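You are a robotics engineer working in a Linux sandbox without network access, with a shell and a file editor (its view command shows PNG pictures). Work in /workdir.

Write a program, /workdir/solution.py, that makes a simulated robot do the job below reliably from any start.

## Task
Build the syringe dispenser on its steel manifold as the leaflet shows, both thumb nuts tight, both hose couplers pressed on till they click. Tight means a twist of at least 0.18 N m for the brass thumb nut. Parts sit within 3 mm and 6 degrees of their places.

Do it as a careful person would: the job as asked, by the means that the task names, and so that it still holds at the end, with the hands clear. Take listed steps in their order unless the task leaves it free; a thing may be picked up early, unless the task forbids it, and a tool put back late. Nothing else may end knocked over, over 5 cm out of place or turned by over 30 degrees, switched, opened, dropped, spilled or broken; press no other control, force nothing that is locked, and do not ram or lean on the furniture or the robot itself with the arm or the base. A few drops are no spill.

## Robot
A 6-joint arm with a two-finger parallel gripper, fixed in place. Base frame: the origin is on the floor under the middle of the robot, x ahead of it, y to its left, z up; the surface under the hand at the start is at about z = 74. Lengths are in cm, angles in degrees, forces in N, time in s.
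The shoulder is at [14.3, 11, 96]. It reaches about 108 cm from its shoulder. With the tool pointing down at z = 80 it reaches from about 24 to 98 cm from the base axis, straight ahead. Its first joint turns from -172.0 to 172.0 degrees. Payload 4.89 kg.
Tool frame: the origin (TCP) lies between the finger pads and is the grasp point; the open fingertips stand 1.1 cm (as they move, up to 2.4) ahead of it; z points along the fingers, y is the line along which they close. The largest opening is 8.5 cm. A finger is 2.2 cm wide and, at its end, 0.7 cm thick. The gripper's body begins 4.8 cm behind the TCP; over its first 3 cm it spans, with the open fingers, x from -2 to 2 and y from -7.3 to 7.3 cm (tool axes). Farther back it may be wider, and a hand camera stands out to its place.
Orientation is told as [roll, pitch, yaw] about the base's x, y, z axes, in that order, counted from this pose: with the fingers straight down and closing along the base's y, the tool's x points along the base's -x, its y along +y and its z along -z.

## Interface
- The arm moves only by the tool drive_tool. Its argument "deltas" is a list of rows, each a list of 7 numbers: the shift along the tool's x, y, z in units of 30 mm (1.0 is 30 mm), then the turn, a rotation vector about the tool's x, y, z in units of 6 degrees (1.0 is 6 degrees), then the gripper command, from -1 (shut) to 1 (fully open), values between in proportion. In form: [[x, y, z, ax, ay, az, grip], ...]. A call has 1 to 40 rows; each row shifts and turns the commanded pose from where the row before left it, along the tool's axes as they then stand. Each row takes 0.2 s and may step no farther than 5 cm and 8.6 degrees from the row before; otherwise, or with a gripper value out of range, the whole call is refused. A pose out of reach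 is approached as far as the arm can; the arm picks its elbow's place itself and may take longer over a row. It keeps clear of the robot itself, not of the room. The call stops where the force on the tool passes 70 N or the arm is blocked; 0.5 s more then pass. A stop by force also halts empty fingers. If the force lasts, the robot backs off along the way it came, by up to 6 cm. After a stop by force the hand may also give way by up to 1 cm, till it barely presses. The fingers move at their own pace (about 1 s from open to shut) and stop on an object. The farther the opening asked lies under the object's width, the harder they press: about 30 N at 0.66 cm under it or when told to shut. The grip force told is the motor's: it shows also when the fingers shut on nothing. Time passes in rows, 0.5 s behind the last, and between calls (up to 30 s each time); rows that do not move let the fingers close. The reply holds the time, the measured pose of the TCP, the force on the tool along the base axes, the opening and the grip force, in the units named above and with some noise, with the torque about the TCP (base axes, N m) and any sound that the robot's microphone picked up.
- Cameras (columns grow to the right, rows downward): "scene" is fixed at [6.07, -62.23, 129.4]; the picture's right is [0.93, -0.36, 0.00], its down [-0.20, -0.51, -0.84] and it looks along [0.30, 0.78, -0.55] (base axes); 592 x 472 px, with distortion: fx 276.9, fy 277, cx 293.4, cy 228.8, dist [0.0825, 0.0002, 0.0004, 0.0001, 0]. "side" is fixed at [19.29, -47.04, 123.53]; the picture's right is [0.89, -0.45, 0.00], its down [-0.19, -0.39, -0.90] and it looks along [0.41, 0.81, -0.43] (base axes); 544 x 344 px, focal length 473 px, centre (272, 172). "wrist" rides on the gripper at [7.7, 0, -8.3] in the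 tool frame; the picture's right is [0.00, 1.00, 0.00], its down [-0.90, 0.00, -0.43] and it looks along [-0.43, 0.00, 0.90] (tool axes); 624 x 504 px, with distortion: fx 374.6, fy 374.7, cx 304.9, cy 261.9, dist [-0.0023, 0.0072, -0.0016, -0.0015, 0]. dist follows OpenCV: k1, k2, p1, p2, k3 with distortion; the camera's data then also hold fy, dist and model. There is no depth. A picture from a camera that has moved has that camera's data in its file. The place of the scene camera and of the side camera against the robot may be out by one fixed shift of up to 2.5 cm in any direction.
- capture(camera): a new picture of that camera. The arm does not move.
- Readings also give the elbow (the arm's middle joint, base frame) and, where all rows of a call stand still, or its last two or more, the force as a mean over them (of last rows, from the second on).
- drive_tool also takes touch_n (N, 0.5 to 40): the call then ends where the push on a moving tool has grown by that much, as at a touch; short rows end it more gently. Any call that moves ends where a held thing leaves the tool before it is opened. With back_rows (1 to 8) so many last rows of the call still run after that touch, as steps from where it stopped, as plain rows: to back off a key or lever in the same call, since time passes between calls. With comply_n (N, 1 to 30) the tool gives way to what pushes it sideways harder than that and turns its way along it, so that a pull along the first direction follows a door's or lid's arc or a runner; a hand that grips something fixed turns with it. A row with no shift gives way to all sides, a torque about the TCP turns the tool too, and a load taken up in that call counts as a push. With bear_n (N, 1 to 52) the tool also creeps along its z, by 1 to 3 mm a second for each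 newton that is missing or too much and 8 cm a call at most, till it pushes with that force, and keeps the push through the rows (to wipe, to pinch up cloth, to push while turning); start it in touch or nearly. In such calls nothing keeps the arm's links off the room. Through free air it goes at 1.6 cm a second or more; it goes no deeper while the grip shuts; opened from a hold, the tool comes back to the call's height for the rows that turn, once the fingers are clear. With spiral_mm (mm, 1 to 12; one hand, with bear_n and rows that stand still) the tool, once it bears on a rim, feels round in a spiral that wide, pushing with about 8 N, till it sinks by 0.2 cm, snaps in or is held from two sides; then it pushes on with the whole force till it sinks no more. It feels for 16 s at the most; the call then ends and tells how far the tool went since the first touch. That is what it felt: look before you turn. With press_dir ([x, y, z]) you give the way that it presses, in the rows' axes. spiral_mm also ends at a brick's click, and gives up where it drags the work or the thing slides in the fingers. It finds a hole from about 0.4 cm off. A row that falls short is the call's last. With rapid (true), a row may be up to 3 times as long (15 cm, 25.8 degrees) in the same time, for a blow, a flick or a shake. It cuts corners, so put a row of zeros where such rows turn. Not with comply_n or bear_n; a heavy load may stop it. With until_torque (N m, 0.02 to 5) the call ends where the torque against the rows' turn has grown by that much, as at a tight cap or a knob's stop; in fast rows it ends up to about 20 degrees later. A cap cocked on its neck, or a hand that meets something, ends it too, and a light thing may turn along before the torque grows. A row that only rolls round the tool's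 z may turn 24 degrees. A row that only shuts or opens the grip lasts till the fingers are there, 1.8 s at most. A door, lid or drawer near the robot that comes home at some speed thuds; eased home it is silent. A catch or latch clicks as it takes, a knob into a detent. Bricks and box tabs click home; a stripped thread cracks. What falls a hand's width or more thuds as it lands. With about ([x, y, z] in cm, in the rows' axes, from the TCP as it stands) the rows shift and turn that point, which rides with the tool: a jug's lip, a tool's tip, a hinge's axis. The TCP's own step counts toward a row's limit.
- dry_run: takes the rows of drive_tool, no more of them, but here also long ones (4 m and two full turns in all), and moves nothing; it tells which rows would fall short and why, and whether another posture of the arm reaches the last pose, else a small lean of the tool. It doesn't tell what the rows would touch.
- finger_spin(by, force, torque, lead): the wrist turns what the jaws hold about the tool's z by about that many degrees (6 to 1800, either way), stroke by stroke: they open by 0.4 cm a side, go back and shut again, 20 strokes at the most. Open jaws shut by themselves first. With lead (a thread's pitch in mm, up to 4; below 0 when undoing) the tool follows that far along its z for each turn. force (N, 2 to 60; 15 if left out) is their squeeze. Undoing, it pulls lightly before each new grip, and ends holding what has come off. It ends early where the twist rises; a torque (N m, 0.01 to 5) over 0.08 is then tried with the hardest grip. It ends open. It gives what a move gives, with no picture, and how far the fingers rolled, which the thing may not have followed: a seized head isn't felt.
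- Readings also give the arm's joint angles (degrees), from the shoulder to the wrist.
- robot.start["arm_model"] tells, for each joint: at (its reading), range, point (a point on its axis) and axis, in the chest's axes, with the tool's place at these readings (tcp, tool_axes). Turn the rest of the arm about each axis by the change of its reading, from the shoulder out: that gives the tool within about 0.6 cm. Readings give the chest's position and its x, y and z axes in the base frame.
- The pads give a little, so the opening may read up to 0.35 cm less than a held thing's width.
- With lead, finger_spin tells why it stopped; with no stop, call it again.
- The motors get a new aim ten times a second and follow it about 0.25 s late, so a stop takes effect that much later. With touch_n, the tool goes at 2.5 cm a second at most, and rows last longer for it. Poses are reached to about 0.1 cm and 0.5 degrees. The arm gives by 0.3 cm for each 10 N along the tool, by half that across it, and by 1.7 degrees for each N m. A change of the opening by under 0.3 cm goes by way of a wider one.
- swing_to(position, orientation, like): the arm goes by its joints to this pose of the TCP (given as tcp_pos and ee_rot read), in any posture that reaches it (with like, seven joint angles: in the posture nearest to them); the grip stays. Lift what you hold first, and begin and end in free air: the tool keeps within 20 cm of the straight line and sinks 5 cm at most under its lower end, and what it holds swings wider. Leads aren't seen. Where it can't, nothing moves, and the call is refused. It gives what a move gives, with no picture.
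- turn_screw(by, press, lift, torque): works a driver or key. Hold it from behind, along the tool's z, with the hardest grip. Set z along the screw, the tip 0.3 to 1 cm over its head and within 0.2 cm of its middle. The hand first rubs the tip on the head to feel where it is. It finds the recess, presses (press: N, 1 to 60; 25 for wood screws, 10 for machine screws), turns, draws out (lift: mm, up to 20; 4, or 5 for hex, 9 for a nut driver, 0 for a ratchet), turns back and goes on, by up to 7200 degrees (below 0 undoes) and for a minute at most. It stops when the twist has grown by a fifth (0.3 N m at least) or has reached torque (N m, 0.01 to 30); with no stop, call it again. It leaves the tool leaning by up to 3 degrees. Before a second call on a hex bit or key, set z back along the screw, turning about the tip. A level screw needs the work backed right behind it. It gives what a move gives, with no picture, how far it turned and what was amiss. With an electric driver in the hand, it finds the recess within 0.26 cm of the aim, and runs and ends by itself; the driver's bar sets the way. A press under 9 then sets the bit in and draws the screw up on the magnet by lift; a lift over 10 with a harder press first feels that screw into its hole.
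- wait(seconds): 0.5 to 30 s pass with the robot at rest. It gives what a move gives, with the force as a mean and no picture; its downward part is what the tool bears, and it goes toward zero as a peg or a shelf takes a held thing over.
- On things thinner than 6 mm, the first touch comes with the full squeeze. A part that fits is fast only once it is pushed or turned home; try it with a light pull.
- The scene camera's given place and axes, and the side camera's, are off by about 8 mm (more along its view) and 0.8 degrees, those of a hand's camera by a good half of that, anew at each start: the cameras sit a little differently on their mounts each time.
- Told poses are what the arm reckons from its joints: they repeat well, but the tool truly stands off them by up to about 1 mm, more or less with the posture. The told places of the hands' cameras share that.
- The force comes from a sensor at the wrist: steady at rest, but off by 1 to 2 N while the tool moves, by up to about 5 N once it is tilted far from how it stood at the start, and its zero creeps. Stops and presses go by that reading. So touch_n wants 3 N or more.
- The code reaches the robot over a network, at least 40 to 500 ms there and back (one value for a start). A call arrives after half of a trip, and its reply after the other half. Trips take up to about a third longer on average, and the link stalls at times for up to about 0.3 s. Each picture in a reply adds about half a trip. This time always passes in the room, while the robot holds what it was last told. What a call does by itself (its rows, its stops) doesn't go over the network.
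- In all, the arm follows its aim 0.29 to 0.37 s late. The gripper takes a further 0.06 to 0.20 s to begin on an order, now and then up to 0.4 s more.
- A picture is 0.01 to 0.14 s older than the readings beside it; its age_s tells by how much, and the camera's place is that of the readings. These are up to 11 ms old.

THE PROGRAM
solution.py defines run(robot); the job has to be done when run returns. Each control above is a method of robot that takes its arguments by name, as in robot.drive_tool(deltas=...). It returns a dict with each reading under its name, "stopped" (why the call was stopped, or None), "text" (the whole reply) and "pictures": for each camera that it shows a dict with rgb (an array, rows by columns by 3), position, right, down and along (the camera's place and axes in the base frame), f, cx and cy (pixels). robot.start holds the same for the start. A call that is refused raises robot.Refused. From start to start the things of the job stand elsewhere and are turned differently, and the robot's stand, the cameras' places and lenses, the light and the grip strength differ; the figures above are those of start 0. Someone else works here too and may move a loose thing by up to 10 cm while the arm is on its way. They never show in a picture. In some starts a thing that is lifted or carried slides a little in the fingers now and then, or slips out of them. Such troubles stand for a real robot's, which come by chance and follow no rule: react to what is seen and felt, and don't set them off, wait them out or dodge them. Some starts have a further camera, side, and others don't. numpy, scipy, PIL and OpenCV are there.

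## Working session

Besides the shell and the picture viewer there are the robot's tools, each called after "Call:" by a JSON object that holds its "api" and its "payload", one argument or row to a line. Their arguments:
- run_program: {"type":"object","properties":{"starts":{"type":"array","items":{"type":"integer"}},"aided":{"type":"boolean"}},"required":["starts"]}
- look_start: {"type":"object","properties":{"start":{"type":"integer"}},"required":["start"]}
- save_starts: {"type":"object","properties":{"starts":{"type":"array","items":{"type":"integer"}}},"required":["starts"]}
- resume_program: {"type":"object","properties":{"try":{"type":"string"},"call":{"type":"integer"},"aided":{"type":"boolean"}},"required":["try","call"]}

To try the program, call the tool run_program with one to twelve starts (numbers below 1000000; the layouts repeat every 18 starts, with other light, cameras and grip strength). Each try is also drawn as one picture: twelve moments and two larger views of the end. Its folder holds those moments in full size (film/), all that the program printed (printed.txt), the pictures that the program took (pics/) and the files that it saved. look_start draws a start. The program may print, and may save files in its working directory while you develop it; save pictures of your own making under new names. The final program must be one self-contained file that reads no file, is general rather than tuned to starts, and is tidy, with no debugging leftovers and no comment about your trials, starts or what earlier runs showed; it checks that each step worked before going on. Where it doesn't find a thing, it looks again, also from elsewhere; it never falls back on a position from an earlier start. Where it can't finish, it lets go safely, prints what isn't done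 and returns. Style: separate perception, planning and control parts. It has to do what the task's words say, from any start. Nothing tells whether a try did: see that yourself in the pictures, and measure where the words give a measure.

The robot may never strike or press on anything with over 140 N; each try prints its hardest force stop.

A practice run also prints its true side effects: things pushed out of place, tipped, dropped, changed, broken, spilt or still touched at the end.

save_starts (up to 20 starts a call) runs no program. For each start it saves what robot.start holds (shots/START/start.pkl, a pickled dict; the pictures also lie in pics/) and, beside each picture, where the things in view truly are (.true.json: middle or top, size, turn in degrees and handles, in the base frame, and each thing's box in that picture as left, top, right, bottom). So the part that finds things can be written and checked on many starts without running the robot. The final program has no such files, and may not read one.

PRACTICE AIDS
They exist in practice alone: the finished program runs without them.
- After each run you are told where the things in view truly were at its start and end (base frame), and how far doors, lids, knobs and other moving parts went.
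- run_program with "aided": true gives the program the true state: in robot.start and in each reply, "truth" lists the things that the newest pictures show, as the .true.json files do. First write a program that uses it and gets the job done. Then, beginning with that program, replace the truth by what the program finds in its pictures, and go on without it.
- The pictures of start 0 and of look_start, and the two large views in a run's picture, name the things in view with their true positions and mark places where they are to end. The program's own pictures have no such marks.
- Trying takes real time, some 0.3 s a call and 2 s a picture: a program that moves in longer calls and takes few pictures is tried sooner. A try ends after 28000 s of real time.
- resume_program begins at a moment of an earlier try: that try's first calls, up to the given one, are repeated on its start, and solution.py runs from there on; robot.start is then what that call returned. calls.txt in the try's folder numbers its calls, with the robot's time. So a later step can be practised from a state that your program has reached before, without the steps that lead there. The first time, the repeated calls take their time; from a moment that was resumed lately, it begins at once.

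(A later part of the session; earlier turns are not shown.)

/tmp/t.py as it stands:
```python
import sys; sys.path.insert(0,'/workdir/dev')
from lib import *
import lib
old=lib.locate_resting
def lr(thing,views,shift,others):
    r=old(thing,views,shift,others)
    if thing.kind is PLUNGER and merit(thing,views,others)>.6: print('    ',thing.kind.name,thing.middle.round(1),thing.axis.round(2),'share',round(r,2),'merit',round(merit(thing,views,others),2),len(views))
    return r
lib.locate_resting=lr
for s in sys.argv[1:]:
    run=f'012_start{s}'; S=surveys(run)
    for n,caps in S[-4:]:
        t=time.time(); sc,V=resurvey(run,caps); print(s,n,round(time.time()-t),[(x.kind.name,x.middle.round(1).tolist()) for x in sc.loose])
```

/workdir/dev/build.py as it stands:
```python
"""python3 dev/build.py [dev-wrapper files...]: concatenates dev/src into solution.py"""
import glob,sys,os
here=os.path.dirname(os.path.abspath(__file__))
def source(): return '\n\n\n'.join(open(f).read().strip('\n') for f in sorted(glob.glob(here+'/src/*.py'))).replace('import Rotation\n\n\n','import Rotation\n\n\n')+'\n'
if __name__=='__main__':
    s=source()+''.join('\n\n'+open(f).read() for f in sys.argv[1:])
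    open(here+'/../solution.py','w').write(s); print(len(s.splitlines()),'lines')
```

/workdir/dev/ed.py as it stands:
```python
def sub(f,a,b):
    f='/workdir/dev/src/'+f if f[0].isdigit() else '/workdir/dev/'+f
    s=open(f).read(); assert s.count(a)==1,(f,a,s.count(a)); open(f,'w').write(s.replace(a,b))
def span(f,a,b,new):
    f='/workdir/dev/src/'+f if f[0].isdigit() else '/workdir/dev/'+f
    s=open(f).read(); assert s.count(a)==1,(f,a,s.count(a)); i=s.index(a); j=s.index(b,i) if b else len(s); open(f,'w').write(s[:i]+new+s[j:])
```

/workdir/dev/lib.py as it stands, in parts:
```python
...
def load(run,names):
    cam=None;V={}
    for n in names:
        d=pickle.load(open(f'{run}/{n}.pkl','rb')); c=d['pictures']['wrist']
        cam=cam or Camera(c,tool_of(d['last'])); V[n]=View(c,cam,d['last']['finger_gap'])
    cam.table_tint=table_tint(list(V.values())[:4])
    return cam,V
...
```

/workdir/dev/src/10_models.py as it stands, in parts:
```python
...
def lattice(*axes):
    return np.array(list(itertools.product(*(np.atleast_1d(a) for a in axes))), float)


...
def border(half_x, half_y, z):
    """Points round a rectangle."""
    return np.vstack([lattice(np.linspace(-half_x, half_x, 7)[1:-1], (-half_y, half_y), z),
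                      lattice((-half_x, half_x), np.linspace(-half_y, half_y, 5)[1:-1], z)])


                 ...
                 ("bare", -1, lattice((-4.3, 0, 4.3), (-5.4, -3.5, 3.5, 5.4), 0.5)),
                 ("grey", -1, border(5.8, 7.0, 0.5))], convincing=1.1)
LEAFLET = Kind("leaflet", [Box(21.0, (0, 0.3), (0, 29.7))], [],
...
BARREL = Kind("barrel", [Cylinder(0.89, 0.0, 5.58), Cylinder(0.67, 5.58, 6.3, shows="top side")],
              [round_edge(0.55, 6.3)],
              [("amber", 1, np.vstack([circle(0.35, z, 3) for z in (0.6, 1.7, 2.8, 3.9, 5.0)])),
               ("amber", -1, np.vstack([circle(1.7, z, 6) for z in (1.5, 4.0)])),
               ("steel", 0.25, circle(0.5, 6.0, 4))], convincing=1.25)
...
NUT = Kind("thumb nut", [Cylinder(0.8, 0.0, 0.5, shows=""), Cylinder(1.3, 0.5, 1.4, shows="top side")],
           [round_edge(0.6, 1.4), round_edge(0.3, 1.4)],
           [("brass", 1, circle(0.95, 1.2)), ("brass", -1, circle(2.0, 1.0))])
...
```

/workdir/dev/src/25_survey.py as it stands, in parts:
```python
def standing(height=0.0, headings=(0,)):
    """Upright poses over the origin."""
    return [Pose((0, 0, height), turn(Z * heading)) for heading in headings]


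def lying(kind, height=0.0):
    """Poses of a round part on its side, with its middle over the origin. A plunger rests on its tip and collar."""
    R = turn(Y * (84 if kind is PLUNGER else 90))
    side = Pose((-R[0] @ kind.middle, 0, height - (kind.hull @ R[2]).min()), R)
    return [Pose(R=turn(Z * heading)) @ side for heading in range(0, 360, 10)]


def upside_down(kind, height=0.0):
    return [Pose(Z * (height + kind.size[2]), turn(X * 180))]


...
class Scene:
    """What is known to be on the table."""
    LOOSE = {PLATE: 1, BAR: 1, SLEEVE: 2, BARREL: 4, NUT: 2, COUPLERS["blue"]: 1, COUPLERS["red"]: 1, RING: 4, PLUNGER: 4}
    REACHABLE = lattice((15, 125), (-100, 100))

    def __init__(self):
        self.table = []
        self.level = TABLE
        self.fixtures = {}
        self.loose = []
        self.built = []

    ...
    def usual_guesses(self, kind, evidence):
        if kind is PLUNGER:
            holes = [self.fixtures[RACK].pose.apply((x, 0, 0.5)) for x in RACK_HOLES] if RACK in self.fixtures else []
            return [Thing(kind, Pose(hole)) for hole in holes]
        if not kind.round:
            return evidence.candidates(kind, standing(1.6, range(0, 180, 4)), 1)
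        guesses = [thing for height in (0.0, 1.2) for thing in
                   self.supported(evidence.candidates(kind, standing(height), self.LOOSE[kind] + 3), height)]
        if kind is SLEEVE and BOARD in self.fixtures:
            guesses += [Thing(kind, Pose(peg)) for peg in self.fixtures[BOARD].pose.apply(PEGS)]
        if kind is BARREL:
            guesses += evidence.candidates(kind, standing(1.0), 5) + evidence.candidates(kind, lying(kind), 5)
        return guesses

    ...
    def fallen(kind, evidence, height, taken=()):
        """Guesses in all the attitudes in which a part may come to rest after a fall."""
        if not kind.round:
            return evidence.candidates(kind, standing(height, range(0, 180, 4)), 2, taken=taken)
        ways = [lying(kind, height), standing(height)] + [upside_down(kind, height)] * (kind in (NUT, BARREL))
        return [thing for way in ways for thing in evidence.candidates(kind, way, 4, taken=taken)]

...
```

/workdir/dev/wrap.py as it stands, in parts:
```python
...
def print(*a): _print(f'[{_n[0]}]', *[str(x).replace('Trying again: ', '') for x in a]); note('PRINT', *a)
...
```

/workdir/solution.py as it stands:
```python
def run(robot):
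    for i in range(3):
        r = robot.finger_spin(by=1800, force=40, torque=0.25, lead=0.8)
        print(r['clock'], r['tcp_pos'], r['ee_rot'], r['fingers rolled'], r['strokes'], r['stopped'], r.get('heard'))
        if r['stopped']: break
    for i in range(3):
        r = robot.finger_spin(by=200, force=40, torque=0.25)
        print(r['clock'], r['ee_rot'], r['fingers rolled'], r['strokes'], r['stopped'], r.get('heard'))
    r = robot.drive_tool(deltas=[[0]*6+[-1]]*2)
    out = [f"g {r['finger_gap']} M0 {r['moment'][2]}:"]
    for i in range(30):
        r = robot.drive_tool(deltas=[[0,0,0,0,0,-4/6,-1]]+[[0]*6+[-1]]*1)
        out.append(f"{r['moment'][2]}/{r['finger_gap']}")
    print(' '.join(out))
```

```bash
cd /workdir/dev; cat > /tmp/e.py <<'E'
import sys; sys.path.insert(0,'/workdir/dev')
from ed import *
f='25_survey.py'
sub(f,'lattice((15, 125), (-100, 100))','lattice((15, 106), (-100, 100))')
sub(f,'''        ways = [lying(kind, height), standing(height)] + [upside_down(kind, height)] * (kind in (NUT, BARREL))
''','''        ways = [lying(kind, height), standing(height)] + [upside_down(kind, height)] * (kind is NUT)
''')
sub(f,'self.LOOSE[kind] + 3), height)]','self.LOOSE[kind] + 4), height)]')
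sub('10_models.py','''("grey", -1, border(5.8, 7.0, 0.5))], convincing=1.1)''','''("grey", -1, border(5.8, 7.0, 0.5))], convincing=0.9)''')
E
python3 /tmp/e.py; python3 t_sur.py | grep -E "ERR|NO" | cut -c1-330; python3 - <<'E'
import pickle,glob,numpy as np
for f in sorted(glob.glob('/tmp/scene_*.pkl')):
    d=pickle.load(open(f,'rb')); g={n:p for n,p,R in d}
    print(f[11:-4], 'man',g['manifold'][:2].round(),'leaf',g['leaflet'][:2].round(),'table',g['table'].min(0).round(),g['table'].max(0).round(), 'max x',max(p[0] for n,p,R in d if n not in('table','leaflet')).round(), 'y rel',(np.array([p[1] for n,p,R in d if n not in('table','leaflet')])-g['manifold'][1]).round()[[*np.argsort([p[1] for n,p,R in d if n not in('table','leaflet')])[[0,-1]]]])
E
python3 /tmp/t.py 6 | cut -c1-200 | tail -14
```

```text
    ERR ['hi-reject barrel [67.03 38.63 74.79] [ 1.   -0.06  0.03] 1.35'] MISSING []
    ERR ['ring@[60.4 34.7 74.5] [-0.45  0.27  0.  ] tilt0'] MISSING []
    ERR ['hi-reject barrel [72.   46.69 74.88] [-0.8  -0.6   0.02] 1.53', 'hi-reject barrel [69.14 29.49 74.93] [-0.95  0.32 -0.04] 1.41'] MISSING []
0 man [70. 21.] leaf [85. 28.] table [ 44. -31.] [106.  89.] max x 80.0 y rel [-26.  54.]
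1 man [ 60. -35.] leaf [ 77. -25.] table [ 34. -91.] [103.  29.] max x 81.0 y rel [-31.  43.]
2 man [71. 20.] leaf [87. 16.] table [ 44. -41.] [106.  79.] max x 81.0 y rel [-33.  37.]
201 man [57. 20.] leaf [84. 26.] table [ 39. -41.] [106.  78.] max x 76.0 y rel [-35.  39.]
202 man [69.  7.] leaf [87. 11.] table [ 44. -51.] [106.  69.] max x 88.0 y rel [-29.  48.]
204 man [69. 13.] leaf [87. 13.] table [ 44. -46.] [106.  74.] max x 81.0 y rel [-33.  40.]
205 man [73. 27.] leaf [91. 28.] table [ 49. -36.] [106.  84.] max x 86.0 y rel [-38.  42.]
206 man [73. 22.] leaf [92. 27.] table [ 49. -31.] [106.  89.] max x 84.0 y rel [-29.  47.]
207 man [77. 13.] leaf [93. 15.] table [ 49. -41.] [106.  79.] max x 91.0 y rel [-26.  40.]
208 man [72. 22.] leaf [99. 30.] table [ 53. -36.] [106.  84.] max x 90.0 y rel [-35.  37.]
209 man [61.  8.] leaf [78. -1.] table [ 34. -51.] [103.  69.] max x 72.0 y rel [-36.  47.]
210 man [73. 17.] leaf [89. 16.] table [ 44. -41.] [106.  78.] max x 82.0 y rel [-35.  39.]
211 man [66. 27.] leaf [84. 28.] table [ 39. -31.] [106.  89.] max x 77.0 y rel [-34.  43.]
212 man [63. 11.] leaf [76. 12.] table [ 33. -46.] [103.  74.] max x 75.0 y rel [-30.  43.]
214 man [54. 14.] leaf [93. 22.] table [ 49. -36.] [106.  84.] max x 87.0 y rel [-17.  52.]
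5 man [56. 13.] leaf [76. 15.] table [ 34. -46.] [103.  74.] max x 68.0 y rel [-30.  36.]
     plunger [ 77.  -20.2  77.8] [0. 0. 1.] share 0.7 merit 0.76 7
     plunger [ 77.8 -15.6  77.8] [0. 0. 1.] share 0.63 merit 0.72 7
     plunger [ 80.9 -35.   74.6] [-0.4   0.9   0.16] share 0.75 merit 1.41 7
     plunger [106.   -5.5  74.7] [-0.77 -0.6   0.21] share 0.35 merit 1.12 7
     plunger [105.2  28.7  74.6] [-0.86  0.47  0.2 ] share 0.23 merit 0.63 7
     plunger [ 81.6 -36.6  74.6] [-0.35  0.94 -0.  ] share 0.47 merit 1.17 7
6 458 7 [('drive bar', [59.8, -13.9, 76.0]), ('plunger', [77.0, -20.2, 77.8]), ('plunger', [77.8, -15.6, 77.8]), ('plunger', [80.9, -35.0, 74.6])]
     plunger [ 76.9 -20.2  77.8] [0. 0. 1.] share 0.73 merit 0.79 7
     plunger [ 80.9 -35.   74.4] [-0.41  0.9   0.16] share 0.6 merit 1.43 7
     plunger [ 81.5 -36.3  74.5] [-0.35  0.93  0.11] share 0.56 merit 1.14 7
     plunger [ 79.8 -32.7  74.4] [ 0.38 -0.9   0.2 ] share 0.31 merit 0.76 7
     plunger [105.4  33.8  74.7] [-0.98  0.11  0.16] share 0.4 merit 1.3 7
     plunger [111.2  58.3  77.3] [0. 0. 1.] share 0.28 merit 0.68 7
6 488 7 [('drive bar', [59.8, -13.9, 76.0]), ('plunger', [76.9, -20.2, 77.8]), ('plunger', [80.9, -35.0, 74.4])]
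```

```bash
cd /workdir; python3 dev/build.py dev/wrap.py && python3 -m pyflakes solution.py 2>/dev/null | head; python3 -c "
import ast;ast.parse(open('solution.py').read())"; python3 -c "import solution"; cp -r dev/src /tmp/src_015
```

```text
1883 lines
```

Call:
{"api": "run_program", "payload": {
  "starts": [0,1,2,4,5,7,8,9,12,13,14,16],
  "aided": true
}}

```text
start 0: the program ran to its end; ended at 1459 s after 530 calls; force stops 0; side effects: none; picture: runs/015_start0/film.png
truly, at the start (base frame, cm): dispenser manifold middle [70.1, 20.9, 79.6], turned 179.0 degrees; seal ring middle [63.3, 75.0, 74.5], turned 61.0 degrees; amber barrel middle [74.7, 65.2, 77.2], turned 121.0 degrees; plunger middle [75.2, 8.9, 77.8], turned -96.0 degrees; seal ring middle [47.4, 51.4, 74.5], turned 65.0 degrees; amber barrel middle [79.4, 38.7, 77.2], turned -16.0 degrees; plunger middle [74.6, 4.4, 77.8], turned -96.0 degrees; seal ring middle [56.4, 29.2, 74.5], turned 107.0 degrees; amber barrel middle [52.2, 49.5, 74.9], turned -113.0 degrees; plunger middle [74.1, -0.2, 77.8], turned -96.0 degrees; seal ring middle [53.0, 15.0, 74.5], turned -27.0 degrees; amber barrel middle [60.8, 54.6, 77.2], turned 147.0 degrees; plunger middle [73.6, -4.8, 77.8], turned -96.0 degrees; clamp plate middle [64.9, 4.4, 75.9], turned -78.0 degrees; drive bar middle [58.0, 2.9, 76.1], turned -78.0 degrees; spacer sleeve middle [70.1, 45.7, 78.5], turned -100.0 degrees
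truly, at the end (base frame, cm): dispenser manifold middle [70.1, 20.9, 79.6], turned 179.0 degrees; seal ring middle [64.7, 20.0, 77.1], turned 60.0 degrees; amber barrel middle [68.3, 19.9, 80.7], turned 119.0 degrees; plunger middle [75.5, 19.9, 83.2], turned -97.0 degrees; seal ring middle [68.2, 19.9, 77.1], turned 62.0 degrees; amber barrel middle [75.5, 19.8, 80.7], turned -16.0 degrees; plunger middle [71.8, 19.9, 83.2], turned -98.0 degrees; seal ring middle [75.5, 19.9, 77.1], turned 106.0 degrees; amber barrel middle [64.7, 20.0, 80.7], turned -48.0 degrees; plunger middle [68.3, 20.0, 83.2], turned -98.0 degrees; seal ring middle [71.9, 19.9, 77.1], turned -29.0 degrees; amber barrel middle [71.8, 19.9, 80.7], turned 146.0 degrees; plunger middle [64.7, 20.0, 83.2], turned -96.0 degrees; clamp plate middle [70.1, 20.0, 83.5], turned -1.0 degrees; drive bar middle [70.1, 20.0, 85.8], turned 179.0 degrees; spacer sleeve middle [79.1, 19.8, 79.9], turned -101.0 degrees
[530] The dispenser is built.

start 1: the program ran to its end; ended at 1276 s after 512 calls; force stops 0; side effects: none; picture: runs/015_start1/film.png
truly, at the start (base frame, cm): dispenser manifold middle [59.9, -34.6, 79.6], turned 71.0 degrees; seal ring middle [42.4, -12.8, 74.5], turned -164.0 degrees; amber barrel middle [50.8, 4.8, 77.2], turned -130.0 degrees; plunger middle [66.1, -51.9, 77.8], turned -96.0 degrees; seal ring middle [70.5, -39.6, 74.5], turned -119.0 degrees; amber barrel middle [51.1, -0.6, 77.2], turned 88.0 degrees; plunger middle [65.7, -56.5, 77.8], turned -96.0 degrees; seal ring middle [80.7, 5.8, 74.5], turned 153.0 degrees; amber barrel middle [80.3, 8.4, 77.2], turned -89.0 degrees; plunger middle [65.2, -61.1, 77.8], turned -96.0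 degrees; seal ring middle [48.8, -22.2, 74.5], turned 82.0 degrees; amber barrel middle [53.6, -5.0, 78.3], turned 131.0 degrees; plunger middle [64.8, -65.7, 77.8], turned -96.0 degrees; clamp plate middle [46.8, -55.7, 75.9], turned -79.0 degrees; drive bar middle [40.0, -57.0, 76.1], turned -79.0 degrees; spacer sleeve middle [52.9, -15.6, 78.5], turned -83.0 degrees
truly, at the end (base frame, cm): dispenser manifold middle [59.9, -34.6, 79.6], turned 71.0 degrees; seal ring middle [59.6, -32.6, 77.1], turned -163.0 degrees; amber barrel middle [59.6, -32.6, 80.7], turned -129.0 degrees; plunger middle [57.2, -39.3, 83.2], turned -95.0 degrees; seal ring middle [57.2, -39.3, 77.1], turned -104.0 degrees; amber barrel middle [58.4, -36.0, 80.7], turned 88.0 degrees; plunger middle [58.4, -36.0, 83.2], turned -95.0 degrees; seal ring middle [60.7, -29.2, 77.1], turned 154.0 degrees; amber barrel middle [60.7, -29.2, 80.7], turned -88.0 degrees; plunger middle [59.5, -32.6, 83.2], turned -94.0 degrees; seal ring middle [58.4, -36.0, 77.1], turned 72.0 degrees; amber barrel middle [57.2, -39.3, 80.7], turned 132.0 degrees; plunger middle [60.7, -29.2, 83.2], turned -95.0 degrees; clamp plate middle [58.9, -34.3, 83.5], turned -109.0 degrees; drive bar middle [59.0, -34.3, 85.8], turned -109.0 degrees; spacer sleeve middle [61.9, -25.8, 79.9], turned -82.0 degrees
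[97] the fingers did not close on the seal ring.
[512] The dispenser is built.

start 2: the program ran to its end; ended at 1182 s after 544 calls; force stops 0; side effects: dp nut0 on the floor; picture: runs/015_start2/film.png
truly, at the start (base frame, cm): dispenser manifold middle [71.3, 20.4, 79.6], turned -91.0 degrees; seal ring middle [63.3, 17.4, 74.5], turned -79.0 degrees; amber barrel middle [52.4, 43.7, 77.2], turned -163.0 degrees; plunger middle [72.6, 0.4, 77.8], turned -78.0 degrees; seal ring middle [64.8, 56.4, 74.5], turned 176.0 degrees; amber barrel middle [50.8, 37.7, 77.2], turned -142.0 degrees; plunger middle [73.5, -4.1, 77.8], turned -78.0 degrees; seal ring middle [51.0, 15.8, 74.5], turned -126.0 degrees; amber barrel middle [66.3, 38.7, 74.9], turned 87.0 degrees; plunger middle [74.5, -8.6, 77.8], turned -78.0 degrees; seal ring middle [58.9, 31.6, 74.5], turned 177.0 degrees; amber barrel middle [80.2, 57.6, 77.2], turned -56.0 degrees; plunger middle [75.4, -13.1, 77.8], turned -78.0 degrees; clamp plate middle [57.5, 1.9, 75.9], turned -59.0 degrees; drive bar middle [51.5, -1.7, 76.1], turned -59.0 degrees; spacer sleeve middle [72.8, 40.4, 78.5], turned -90.0 degrees
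truly, at the end (base frame, cm): dispenser manifold middle [71.3, 20.4, 79.6], turned -90.0 degrees; seal ring middle [72.3, 25.8, 77.1], turned -23.0 degrees; amber barrel middle [72.3, 22.2, 80.7], turned -163.0 degrees; plunger middle [72.6, 0.4, 77.8], turned -78.0 degrees; seal ring middle [72.2, 14.9, 77.1], turned -137.0 degrees; amber barrel middle [72.3, 25.7, 80.7], turned -142.0 degrees; plunger middle [73.5, -4.1, 77.8], turned -78.0 degrees; seal ring middle [72.3, 18.6, 77.1], turned -124.0 degrees; amber barrel middle [72.2, 15.0, 80.7], turned -16.0 degrees; plunger middle [74.5, -8.6, 77.8], turned -78.0 degrees; seal ring middle [72.2, 22.2, 77.1], turned 156.0 degrees; amber barrel middle [72.3, 18.6, 80.7], turned -57.0 degrees; plunger middle [75.4, -13.1, 77.8], turned -78.0 degrees; clamp plate middle [72.3, 20.4, 83.5], turned -90.0 degrees; drive bar middle [51.5, -1.7, 76.1], turned -59.0 degrees; spacer sleeve middle [72.4, 29.3, 79.9], turned -91.0 degrees
[98] the fingers did not close on the seal ring.
[417] the thumb nut is not in the fingers.
[438] no thumb nut was found.
[459] no thumb nut was found.
[480] no thumb nut was found.
[501] no thumb nut was found.
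[522] no thumb nut was found.
[543] no thumb nut was found.
[543] Stopped: the thumb nut could not be put on. Not done: thumb nuts, plungers, drive bar.

start 4: the program ran to its end; ended at 1180 s after 538 calls; force stops 0; side effects: none; picture: runs/015_start4/film.png
truly, at the start (base frame, cm): dispenser manifold middle [69.3, 7.1, 79.6], turned -70.0 degrees; seal ring middle [49.7, 2.2, 74.5], turned -2.0 degrees; amber barrel middle [65.1, 44.3, 77.2], turned -86.0 degrees; plunger middle [78.3, -8.0, 77.8], turned -94.0 degrees; seal ring middle [49.6, 36.2, 74.5], turned 107.0 degrees; amber barrel middle [51.4, 35.6, 77.2], turned -82.0 degrees; plunger middle [78.0, -12.5, 77.8], turned -94.0 degrees; seal ring middle [59.9, 55.1, 74.5], turned 9.0 degrees; amber barrel middle [60.6, 29.7, 77.2], turned 124.0 degrees; plunger middle [77.7, -17.1, 77.8], turned -94.0 degrees; seal ring middle [80.4, 18.5, 74.5], turned -91.0 degrees; amber barrel middle [67.1, 51.0, 77.2], turned 31.0 degrees; plunger middle [77.4, -21.7, 77.8], turned -94.0 degrees; clamp plate middle [63.1, -15.8, 75.9], turned -57.0 degrees; drive bar middle [57.2, -19.7, 76.1], turned -57.0 degrees; spacer sleeve middle [69.0, 25.0, 78.5], turned -86.0 degrees
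truly, at the end (base frame, cm): dispenser manifold middle [69.3, 7.1, 79.6], turned -70.0 degrees; seal ring middle [68.4, 12.5, 77.1], turned 48.0 degrees; amber barrel middle [65.1, 44.3, 77.2], turned -86.0 degrees; plunger middle [78.3, -8.0, 77.8], turned -94.0 degrees; seal ring middle [69.6, 9.2, 77.1], turned 132.0 degrees; amber barrel middle [51.4, 35.6, 77.2], turned -82.0 degrees; plunger middle [78.0, -12.5, 77.8], turned -94.0 degrees; seal ring middle [70.8, 5.8, 77.1], turned 11.0 degrees; amber barrel middle [60.6, 29.7, 77.2], turned 124.0 degrees; plunger middle [77.7, -17.1, 77.8], turned -94.0 degrees; seal ring middle [79.0, 14.2, 74.9], turned 0.0 degrees; amber barrel middle [67.1, 51.0, 77.2], turned 31.0 degrees; plunger middle [77.4, -21.7, 77.8], turned -94.0 degrees; clamp plate middle [63.1, -15.8, 75.9], turned -57.0 degrees; drive bar middle [57.2, -19.7, 76.1], turned -57.0 degrees; spacer sleeve middle [69.0, 25.0, 78.5], turned -86.0 degrees
[119] the seal ring is not in the fingers.
[148] the fingers did not close on the seal ring.
[177] the fingers did not close on the seal ring.
[350] no seal ring could be got at.
[379] the seal ring is not where it was.
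[406] the seal ring is not where it was.
[440] the fingers did not close on the seal ring.
[469] the seal ring is not where it was.
[503] the fingers did not close on the seal ring.
[537] the fingers did not close on the seal ring.
[537] Stopped: the seal ring could not be put on. Not done: seal rings, barrels, spacer sleeves, clamp plate, thumb nuts, plungers, drive bar.

start 5: the program ran to its end; ended at 1467 s after 573 calls; force stops 0; side effects: none; picture: runs/015_start5/film.png
truly, at the start (base frame, cm): dispenser manifold middle [56.4, 13.5, 79.6], turned -97.0 degrees; seal ring middle [53.8, 44.7, 74.5], turned -19.0 degrees; amber barrel middle [53.2, 49.0, 77.2], turned -104.0 degrees; plunger middle [64.3, -3.6, 77.8], turned -77.0 degrees; seal ring middle [39.5, 29.8, 74.5], turned 54.0 degrees; amber barrel middle [68.6, 7.8, 77.2], turned -27.0 degrees; plunger middle [65.3, -8.1, 77.8], turned -77.0 degrees; seal ring middle [53.3, 37.0, 74.5], turned 90.0 degrees; amber barrel middle [43.5, 29.1, 75.3], turned 111.0 degrees; plunger middle [66.4, -12.6, 77.8], turned -77.0 degrees; seal ring middle [46.2, 3.9, 74.5], turned 36.0 degrees; amber barrel middle [61.7, 28.2, 77.2], turned -168.0 degrees; plunger middle [67.5, -17.0, 77.8], turned -77.0 degrees; clamp plate middle [56.3, -16.0, 75.9], turned -95.0 degrees; drive bar middle [49.4, -15.4, 76.1], turned -95.0 degrees; spacer sleeve middle [59.5, 33.5, 78.5], turned -90.0 degrees
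truly, at the end (base frame, cm): dispenser manifold middle [56.4, 13.4, 79.6], turned -97.0 degrees; seal ring middle [56.8, 8.0, 77.1], turned -25.0 degrees; amber barrel middle [57.2, 11.6, 80.7], turned -101.0 degrees; plunger middle [58.1, 18.7, 83.2], turned -104.0 degrees; seal ring middle [57.2, 11.5, 77.1], turned 87.0 degrees; amber barrel middle [58.1, 18.7, 80.7], turned 19.0 degrees; plunger middle [57.6, 15.2, 83.2], turned -84.0 degrees; seal ring middle [57.6, 15.1, 77.1], turned 93.0 degrees; amber barrel middle [56.7, 8.0, 80.7], turned -70.0 degrees; plunger middle [57.2, 11.6, 83.2], turned -74.0 degrees; seal ring middle [58.0, 18.6, 77.1], turned 90.0 degrees; amber barrel middle [57.6, 15.1, 80.7], turned -166.0 degrees; plunger middle [56.7, 8.0, 83.2], turned -84.0 degrees; clamp plate middle [57.4, 13.4, 83.5], turned -97.0 degrees; drive bar middle [57.4, 13.3, 85.8], turned -97.0 degrees; spacer sleeve middle [58.5, 22.3, 79.9], turned -87.0 degrees
[93] the fingers did not close on the seal ring.
[211] the barrel is not in the fingers.
[573] The dispenser is built.

start 7: the program did not end by itself; ended at 48 s after 33 calls; force stops 0; side effects: none; picture: runs/015_start7/film.png
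truly, at the start (base frame, cm): dispenser manifold middle [72.8, 26.5, 79.6], turned -118.0 degrees; seal ring middle [58.6, 20.6, 74.5], turned 25.0 degrees; amber barrel middle [60.5, 26.2, 77.2], turned -178.0 degrees; plunger middle [82.8, 2.1, 77.8], turned -95.0 degrees; seal ring middle [65.1, 69.0, 74.5], turned 55.0 degrees; amber barrel middle [78.7, 54.5, 78.3], turned -133.0 degrees; plunger middle [82.4, -2.5, 77.8], turned -95.0 degrees; seal ring middle [54.9, 54.5, 74.5], turned -78.0 degrees; amber barrel middle [81.5, 62.6, 77.2], turned 61.0 degrees; plunger middle [82.0, -7.0, 77.8], turned -95.0 degrees; seal ring middle [56.2, 14.4, 74.5], turned -125.0 degrees; amber barrel middle [68.5, 61.7, 77.2], turned 76.0 degrees; plunger middle [81.5, -11.6, 77.8], turned -95.0 degrees; clamp plate middle [61.7, 0.2, 75.9], turned -98.0 degrees; drive bar middle [54.7, 1.1, 76.1], turned -98.0 degrees; spacer sleeve middle [79.6, 42.2, 78.5], turned -89.0 degrees
truly, at the end (base frame, cm): dispenser manifold middle [72.8, 26.5, 79.6], turned -118.0 degrees; seal ring middle [58.6, 20.6, 74.5], turned 25.0 degrees; amber barrel middle [60.5, 26.2, 77.2], turned -178.0 degrees; plunger middle [82.8, 2.1, 77.8], turned -95.0 degrees; seal ring middle [65.1, 69.0, 74.5], turned 55.0 degrees; amber barrel middle [78.7, 54.5, 78.3], turned -133.0 degrees; plunger middle [82.4, -2.5, 77.8], turned -95.0 degrees; seal ring middle [54.9, 54.5, 74.5], turned -78.0 degrees; amber barrel middle [81.5, 62.6, 77.2], turned 61.0 degrees; plunger middle [82.0, -7.0, 77.8], turned -95.0 degrees; seal ring middle [56.2, 14.4, 74.5], turned -125.0 degrees; amber barrel middle [68.5, 61.7, 77.2], turned 76.0 degrees; plunger middle [81.5, -11.6, 77.8], turned -95.0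 degrees; clamp plate middle [61.7, 0.2, 75.9], turned -98.0 degrees; drive bar middle [54.7, 1.1, 76.1], turned -98.0 degrees; spacer sleeve middle [79.6, 42.2, 78.5], turned -89.0 degrees

start 8: the program ran to its end; ended at 1429 s after 570 calls; force stops 0; side effects: none; picture: runs/015_start8/film.png
truly, at the start (base frame, cm): dispenser manifold middle [73.2, 21.4, 79.6], turned 1.0 degrees; seal ring middle [62.3, 68.6, 74.5], turned -71.0 degrees; amber barrel middle [63.5, 59.4, 77.2], turned -142.0 degrees; plunger middle [78.0, 6.0, 77.8], turned -76.0 degrees; seal ring middle [79.9, 66.6, 74.5], turned -176.0 degrees; amber barrel middle [57.4, 50.1, 77.2], turned 175.0 degrees; plunger middle [79.1, 1.5, 77.8], turned -76.0 degrees; seal ring middle [62.7, 51.5, 74.5], turned 70.0 degrees; amber barrel middle [60.7, 36.4, 77.2], turned 40.0 degrees; plunger middle [80.1, -3.0, 77.8], turned -76.0 degrees; seal ring middle [76.9, 40.9, 74.5], turned -23.0 degrees; amber barrel middle [70.3, 50.0, 77.2], turned -60.0 degrees; plunger middle [81.2, -7.5, 77.8], turned -76.0 degrees; clamp plate middle [67.5, -3.3, 75.9], turned -114.0 degrees; drive bar middle [61.1, -0.4, 76.1], turned -114.0 degrees; spacer sleeve middle [75.9, 49.1, 78.5], turned -89.0 degrees
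truly, at the end (base frame, cm): dispenser manifold middle [73.2, 21.4, 79.6], turned 1.0 degrees; seal ring middle [78.5, 22.5, 77.1], turned -91.0 degrees; amber barrel middle [78.5, 22.5, 80.7], turned -142.0 degrees; plunger middle [78.0, 6.0, 77.8], turned -76.0 degrees; seal ring middle [75.0, 22.5, 77.1], turned -157.0 degrees; amber barrel middle [75.0, 22.5, 80.7], turned 175.0 degrees; plunger middle [79.1, 1.5, 77.8], turned -76.0 degrees; seal ring middle [71.4, 22.4, 77.1], turned 70.0 degrees; amber barrel middle [67.8, 22.4, 80.7], turned 41.0 degrees; plunger middle [80.1, -3.0, 77.8], turned -76.0 degrees; seal ring middle [67.8, 22.3, 77.1], turned -23.0 degrees; amber barrel middle [71.4, 22.4, 80.7], turned -68.0 degrees; plunger middle [81.2, -7.5, 77.8], turned -76.0 degrees; clamp plate middle [73.1, 22.3, 83.5], turned -179.0 degrees; drive bar middle [61.1, -0.4, 76.1], turned -114.0 degrees; spacer sleeve middle [64.2, 22.3, 79.9], turned -88.0 degrees
[348] the thumb nut is not in the fingers.
[401] the fingers did not close on the thumb nut.
[429] the fingers did not close on the thumb nut.
[457] the fingers did not close on the thumb nut.
[485] the fingers did not close on the thumb nut.
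[513] the fingers did not close on the thumb nut.
[541] the fingers did not close on the thumb nut.
[569] the fingers did not close on the thumb nut.
[569] Stopped: the thumb nut could not be put on. Not done: thumb nuts, plungers, drive bar.

start 9: the program ran to its end; ended at 1524 s after 600 calls; force stops 0; side effects: none; picture: runs/015_start9/film.png
truly, at the start (base frame, cm): dispenser manifold middle [76.5, 12.6, 79.6], turned -153.0 degrees; seal ring middle [67.3, 50.1, 74.5], turned 47.0 degrees; amber barrel middle [68.2, 25.2, 77.2], turned -153.0 degrees; plunger middle [84.5, 0.6, 77.8], turned -88.0 degrees; seal ring middle [91.1, 53.1, 74.5], turned 101.0 degrees; amber barrel middle [87.6, 23.5, 78.1], turned 112.0 degrees; plunger middle [84.7, -4.0, 77.8], turned -88.0 degrees; seal ring middle [59.0, 12.0, 74.5], turned -5.0 degrees; amber barrel middle [85.0, 51.1, 77.2], turned 38.0 degrees; plunger middle [84.8, -8.6, 77.8], turned -88.0 degrees; seal ring middle [87.4, 23.4, 74.5], turned -163.0 degrees; amber barrel middle [75.3, 52.0, 74.9], turned 5.0 degrees; plunger middle [85.0, -13.2, 77.8], turned -88.0 degrees; clamp plate middle [68.9, -9.7, 75.9], turned -65.0 degrees; drive bar middle [62.5, -12.6, 76.1], turned -65.0 degrees; spacer sleeve middle [74.3, 34.0, 78.5], turned -89.0 degrees
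truly, at the end (base frame, cm): dispenser manifold middle [76.5, 12.6, 79.6], turned -153.0 degrees; seal ring middle [78.5, 12.5, 77.1], turned 70.0 degrees; amber barrel middle [81.7, 14.1, 80.7], turned -156.0 degrees; plunger middle [81.8, 14.1, 83.2], turned -91.0 degrees; seal ring middle [72.1, 9.3, 77.1], turned 98.0 degrees; amber barrel middle [78.5, 12.5, 80.7], turned 106.0 degrees; plunger middle [78.5, 12.6, 83.2], turned -92.0 degrees; seal ring middle [81.8, 14.1, 77.1], turned -6.0 degrees; amber barrel middle [75.4, 10.9, 80.7], turned 34.0 degrees; plunger middle [75.4, 10.8, 83.2], turned -91.0 degrees; amber barrel middle [72.1, 9.2, 80.7], turned 125.0 degrees; plunger middle [72.2, 9.3, 83.2], turned -91.0 degrees; clamp plate middle [76.9, 11.6, 83.5], turned -153.0 degrees; drive bar middle [77.1, 11.7, 85.8], turned -153.0 degrees; spacer sleeve middle [85.0, 15.7, 79.9], turned -92.0 degrees; spacer sleeve middle [68.9, 7.6, 79.9], turned -92.0 degrees
[296] the fingers did not close on the barrel.
[600] The dispenser is built.

start 12: the program ran to its end; ended at 1178 s after 498 calls; force stops 0; side effects: none; picture: runs/015_start12/film.png
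truly, at the start (base frame, cm): dispenser manifold middle [72.8, 17.5, 79.6], turned -102.0 degrees; seal ring middle [49.5, 37.6, 74.5], turned 46.0 degrees; amber barrel middle [54.8, 56.8, 77.2], turned 86.0 degrees; plunger middle [76.5, -3.6, 77.8], turned -82.0 degrees; seal ring middle [64.8, 34.9, 74.5], turned 79.0 degrees; amber barrel middle [60.0, 35.0, 78.1], turned 145.0 degrees; plunger middle [77.1, -8.2, 77.8], turned -82.0 degrees; seal ring middle [60.4, 34.7, 74.5], turned 129.0 degrees; amber barrel middle [81.8, 47.0, 77.2], turned -125.0 degrees; plunger middle [77.7, -12.8, 77.8], turned -82.0 degrees; seal ring middle [59.4, 6.9, 74.5], turned 88.0 degrees; amber barrel middle [53.7, 26.8, 77.2], turned -132.0 degrees; plunger middle [78.3, -17.3, 77.8], turned -82.0 degrees; clamp plate middle [66.4, -10.8, 75.9], turned -87.0 degrees; drive bar middle [59.4, -11.2, 76.1], turned -87.0 degrees; spacer sleeve middle [66.5, 41.8, 78.5], turned -73.0 degrees
truly, at the end (base frame, cm): dispenser manifold middle [72.8, 17.5, 79.6], turned -102.0 degrees; seal ring middle [72.7, 12.1, 77.1], turned 106.0 degrees; amber barrel middle [72.6, 12.1, 80.7], turned 84.0 degrees; plunger middle [74.9, 22.6, 83.2], turned -84.0 degrees; seal ring middle [74.2, 19.1, 77.1], turned 66.0 degrees; amber barrel middle [74.9, 22.6, 80.7], turned 143.0 degrees; plunger middle [74.2, 19.1, 83.2], turned -84.0 degrees; seal ring middle [73.4, 15.6, 77.1], turned 127.0 degrees; amber barrel middle [73.4, 15.6, 80.7], turned -125.0 degrees; plunger middle [73.5, 15.6, 83.2], turned -84.0 degrees; seal ring middle [75.0, 22.6, 77.1], turned 136.0 degrees; amber barrel middle [74.2, 19.1, 80.7], turned -135.0 degrees; plunger middle [72.6, 12.1, 83.2], turned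 -84.0 degrees; clamp plate middle [73.8, 17.4, 83.5], turned -102.0 degrees; drive bar middle [73.9, 17.3, 85.8], turned -102.0 degrees; spacer sleeve middle [75.7, 26.1, 79.9], turned -76.0 degrees
[498] The dispenser is built.

start 13: the program ran to its end; ended at 1353 s after 516 calls; force stops 0; side effects: none; picture: runs/015_start13/film.png
truly, at the start (base frame, cm): dispenser manifold middle [66.3, 27.0, 79.6], turned 73.0 degrees; seal ring middle [50.3, 61.3, 74.5], turned -82.0 degrees; amber barrel middle [70.3, 65.3, 77.2], turned -24.0 degrees; plunger middle [69.6, 6.5, 77.8], turned -92.0 degrees; seal ring middle [47.6, 29.7, 74.5], turned -9.0 degrees; amber barrel middle [74.5, 55.9, 77.2], turned -24.0 degrees; plunger middle [69.4, 1.9, 77.8], turned -92.0 degrees; seal ring middle [49.2, 38.4, 74.5], turned 10.0 degrees; amber barrel middle [57.2, 70.0, 77.2], turned 106.0 degrees; plunger middle [69.3, -2.7, 77.8], turned -92.0 degrees; seal ring middle [56.8, 41.2, 74.5], turned -75.0 degrees; amber barrel middle [74.5, 41.5, 77.2], turned -69.0 degrees; plunger middle [69.1, -7.3, 77.8], turned -92.0 degrees; clamp plate middle [58.8, -1.7, 75.9], turned -112.0 degrees; drive bar middle [52.3, 0.9, 76.1], turned -112.0 degrees; spacer sleeve middle [63.8, 48.1, 78.5], turned -96.0 degrees
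truly, at the end (base frame, cm): dispenser manifold middle [66.3, 27.0, 79.6], turned 72.0 degrees; seal ring middle [67.0, 32.4, 77.1], turned -20.0 degrees; amber barrel middle [65.9, 29.0, 80.7], turned -22.0 degrees; plunger middle [63.8, 22.1, 83.2], turned -90.0 degrees; seal ring middle [65.9, 29.0, 77.1], turned -23.0 degrees; amber barrel middle [64.9, 25.6, 80.7], turned -22.0 degrees; plunger middle [64.9, 25.5, 83.2], turned -72.0 degrees; seal ring middle [64.8, 25.6, 77.1], turned 18.0 degrees; amber barrel middle [67.0, 32.4, 80.7], turned 109.0 degrees; plunger middle [65.9, 28.9, 83.2], turned -90.0 degrees; seal ring middle [63.7, 22.2, 77.1], turned -23.0 degrees; amber barrel middle [63.8, 22.2, 80.7], turned -68.0 degrees; plunger middle [67.0, 32.4, 83.2], turned -89.0 degrees; clamp plate middle [65.3, 27.3, 83.5], turned -107.0 degrees; drive bar middle [65.4, 27.3, 85.8], turned -107.0 degrees; spacer sleeve middle [68.1, 35.8, 79.9], turned -94.0 degrees
[120] the fingers did not close on the seal ring.
[516] The dispenser is built.

start 14: the program ran to its end; ended at 2067 s after 758 calls; force stops 0; side effects: none; picture: runs/015_start14/film.png
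truly, at the start (base frame, cm): dispenser manifold middle [62.9, 11.0, 79.6], turned -107.0 degrees; seal ring middle [44.7, 42.6, 74.5], turned 44.0 degrees; amber barrel middle [68.2, 29.9, 74.9], turned 72.0 degrees; plunger middle [67.4, -5.3, 77.8], turned -103.0 degrees; seal ring middle [41.1, 54.4, 74.5], turned 139.0 degrees; amber barrel middle [74.7, 46.5, 77.2], turned -121.0 degrees; plunger middle [66.3, -9.8, 77.8], turned -103.0 degrees; seal ring middle [61.5, 51.9, 74.5], turned 44.0 degrees; amber barrel middle [46.8, 36.8, 77.2], turned -28.0 degrees; plunger middle [65.3, -14.2, 77.8], turned -103.0 degrees; seal ring middle [71.9, 30.5, 74.5], turned 31.0 degrees; amber barrel middle [71.3, 46.1, 74.9], turned -53.0 degrees; plunger middle [64.3, -18.7, 77.8], turned -103.0 degrees; clamp plate middle [55.5, -17.3, 75.9], turned -86.0 degrees; drive bar middle [48.5, -17.8, 76.1], turned -86.0 degrees; spacer sleeve middle [55.9, 33.8, 78.5], turned -109.0 degrees
truly, at the end (base frame, cm): dispenser manifold middle [62.9, 11.0, 79.6], turned -106.0 degrees; seal ring middle [64.3, 12.5, 77.1], turned 57.0 degrees; amber barrel middle [63.3, 9.0, 80.7], turned -130.0 degrees; plunger middle [65.4, 15.9, 83.2], turned -98.0 degrees; seal ring middle [62.3, 5.6, 77.1], turned 145.0 degrees; amber barrel middle [64.3, 12.5, 80.7], turned -117.0 degrees; plunger middle [64.4, 12.5, 83.2], turned -100.0 degrees; seal ring middle [63.4, 9.0, 77.1], turned 29.0 degrees; amber barrel middle [65.4, 15.9, 80.7], turned -25.0 degrees; plunger middle [63.4, 9.0, 83.2], turned -99.0 degrees; amber barrel middle [62.3, 5.6, 80.7], turned -165.0 degrees; plunger middle [62.3, 5.6, 83.2], turned -98.0 degrees; clamp plate middle [63.8, 10.7, 83.5], turned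 -106.0 degrees; drive bar middle [63.9, 10.7, 85.8], turned -106.0 degrees; spacer sleeve middle [61.3, 2.1, 79.9], turned -107.0 degrees; spacer sleeve middle [66.4, 19.3, 79.9], turned -108.0 degrees
[328] no barrel could be got at.
[451] the barrel is not where it was.
[692] the plunger is not in the fingers.
[758] The dispenser is built.

start 16: the program ran to its end; ended at 1346 s after 521 calls; force stops 0; side effects: none; picture: runs/015_start16/film.png
truly, at the start (base frame, cm): dispenser manifold middle [53.7, 14.0, 79.6], turned -86.0 degrees; seal ring middle [53.9, 48.5, 74.5], turned 17.0 degrees; amber barrel middle [84.7, 45.7, 77.2], turned -86.0 degrees; plunger middle [79.8, 11.9, 77.8], turned -85.0 degrees; seal ring middle [76.4, 33.1, 74.5], turned 148.0 degrees; amber barrel middle [80.5, 48.9, 78.3], turned 113.0 degrees; plunger middle [80.2, 7.3, 77.8], turned -85.0 degrees; seal ring middle [54.7, 43.0, 74.5], turned 179.0 degrees; amber barrel middle [83.2, 64.1, 77.2], turned 158.0 degrees; plunger middle [80.6, 2.7, 77.8], turned -85.0 degrees; seal ring middle [69.8, 65.6, 74.5], turned 95.0 degrees; amber barrel middle [67.7, 20.7, 77.2], turned -121.0 degrees; plunger middle [81.0, -1.9, 77.8], turned -85.0 degrees; clamp plate middle [71.9, -2.4, 75.9], turned -88.0 degrees; drive bar middle [64.9, -2.6, 76.1], turned -88.0 degrees; spacer sleeve middle [74.5, 43.5, 78.5], turned -90.0 degrees
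truly, at the end (base frame, cm): dispenser manifold middle [53.7, 14.0, 79.6], turned -86.0 degrees; seal ring middle [54.8, 12.2, 77.1], turned 21.0 degrees; amber barrel middle [54.8, 12.2, 80.7], turned -80.0 degrees; plunger middle [54.5, 15.8, 83.2], turned -81.0 degrees; seal ring middle [54.3, 19.4, 77.1], turned -159.0 degrees; amber barrel middle [54.6, 15.8, 80.7], turned 113.0 degrees; plunger middle [54.4, 19.4, 83.2], turned -81.0 degrees; seal ring middle [54.5, 15.8, 77.1], turned -147.0 degrees; amber barrel middle [55.1, 8.7, 80.7], turned 163.0 degrees; plunger middle [54.8, 12.2, 83.2], turned -81.0 degrees; seal ring middle [55.0, 8.7, 77.1], turned 43.0 degrees; amber barrel middle [54.3, 19.4, 80.7], turned -137.0 degrees; plunger middle [55.1, 8.7, 83.2], turned -81.0 degrees; clamp plate middle [54.7, 14.1, 83.5], turned -86.0 degrees; drive bar middle [54.7, 14.0, 85.8], turned -86.0 degrees; spacer sleeve middle [54.0, 22.9, 79.9], turned -85.0 degrees
[112] something new may stand near the seal ring.
[521] The dispenser is built.
```

```bash
cd /workdir/dev
tail -5 ../runs/015_start7/log.txt | cut -c1-300; cat ../runs/015_start7/printed.txt; tail -3 ../runs/015_start7/calls.txt | cut -c1-200; ls -la ../runs/015_start7 | head -20; for s in 0 1 2 4 5 8 9 12 13 14 16; do tail -1 ../runs/015_start$s/log.txt; done
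```

```text
28 4r [ -9.75 -11.98  -0.08] g8.5  t43.5 p[68.55, 46.69, 108.01] e[0.0, 0.0, -0.1] F[0.3, 0.2, -0.4] M[-0.04, 0.06, -0.02] g8.53/0.1 
29 capture
30 6r [ -4.27 -23.08   0.03] g8.5  t45.7 p[72.91, 23.61, 107.91] e[0.6, -0.1, 0.0] F[0.2, 0.6, -0.2] M[-0.1, 0.04, -0.02] g8.53/0.1 
31 capture
32 6r [  0.12 -25.01  -0.22] g8.5  t48.0 p[72.87, -1.45, 108.11] e[-0.1, 0.0, 0.1] F[0.4, 0.4, -0.2] M[-0.06, 0.1, -0.02] g8.53/0.0 
31 45.9 s capture
32 48.0 s drive_tool
33 48.1 s capture
total 1320
drwxr-xr-x  4 agent agent    4096 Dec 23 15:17 .
drwxr-xr-x 45 agent agent    4096 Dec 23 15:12 ..
-rw-r--r--  1 agent agent     630 Jan  1  1970 calls.txt
drwxr-xr-x  2 agent agent    4096 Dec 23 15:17 film
-rw-r--r--  1 agent agent 1134008 Jan  1  1970 film.png
-rw-r--r--  1 agent agent    2439 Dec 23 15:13 log.txt
drwxr-xr-x  2 agent agent    4096 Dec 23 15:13 pics
-rw-r--r--  1 agent agent       0 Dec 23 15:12 printed.txt
-rw-r--r--  1 agent agent    3449 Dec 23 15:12 s003.pkl
-rw-r--r--  1 agent agent    3441 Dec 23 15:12 s005.pkl
-rw-r--r--  1 agent agent    3434 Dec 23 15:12 s007.pkl
-rw-r--r--  1 agent agent    3444 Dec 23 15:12 s009.pkl
-rw-r--r--  1 agent agent    4090 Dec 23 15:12 s011.pkl
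-rw-r--r--  1 agent agent    4094 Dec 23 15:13 s013.pkl
-rw-r--r--  1 agent agent    4082 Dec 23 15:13 s015.pkl
-rw-r--r--  1 agent agent    4086 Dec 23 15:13 s017.pkl
-rw-r--r--  1 agent agent    4111 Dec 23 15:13 s019.pkl
-rw-r--r--  1 agent agent    4114 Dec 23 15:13 s021.pkl
-rw-r--r--  1 agent agent    4105 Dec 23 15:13 s023.pkl
   # cpu 59.55442489
   # cpu 64.223413174
   # cpu 102.620607749
   # cpu 134.270238378
   # cpu 79.059778125
   # cpu 98.931513716
   # cpu 72.611359772
   # cpu 55.909076687
   # cpu 61.642141902
   # cpu 91.589021613
   # cpu 67.892362185
```

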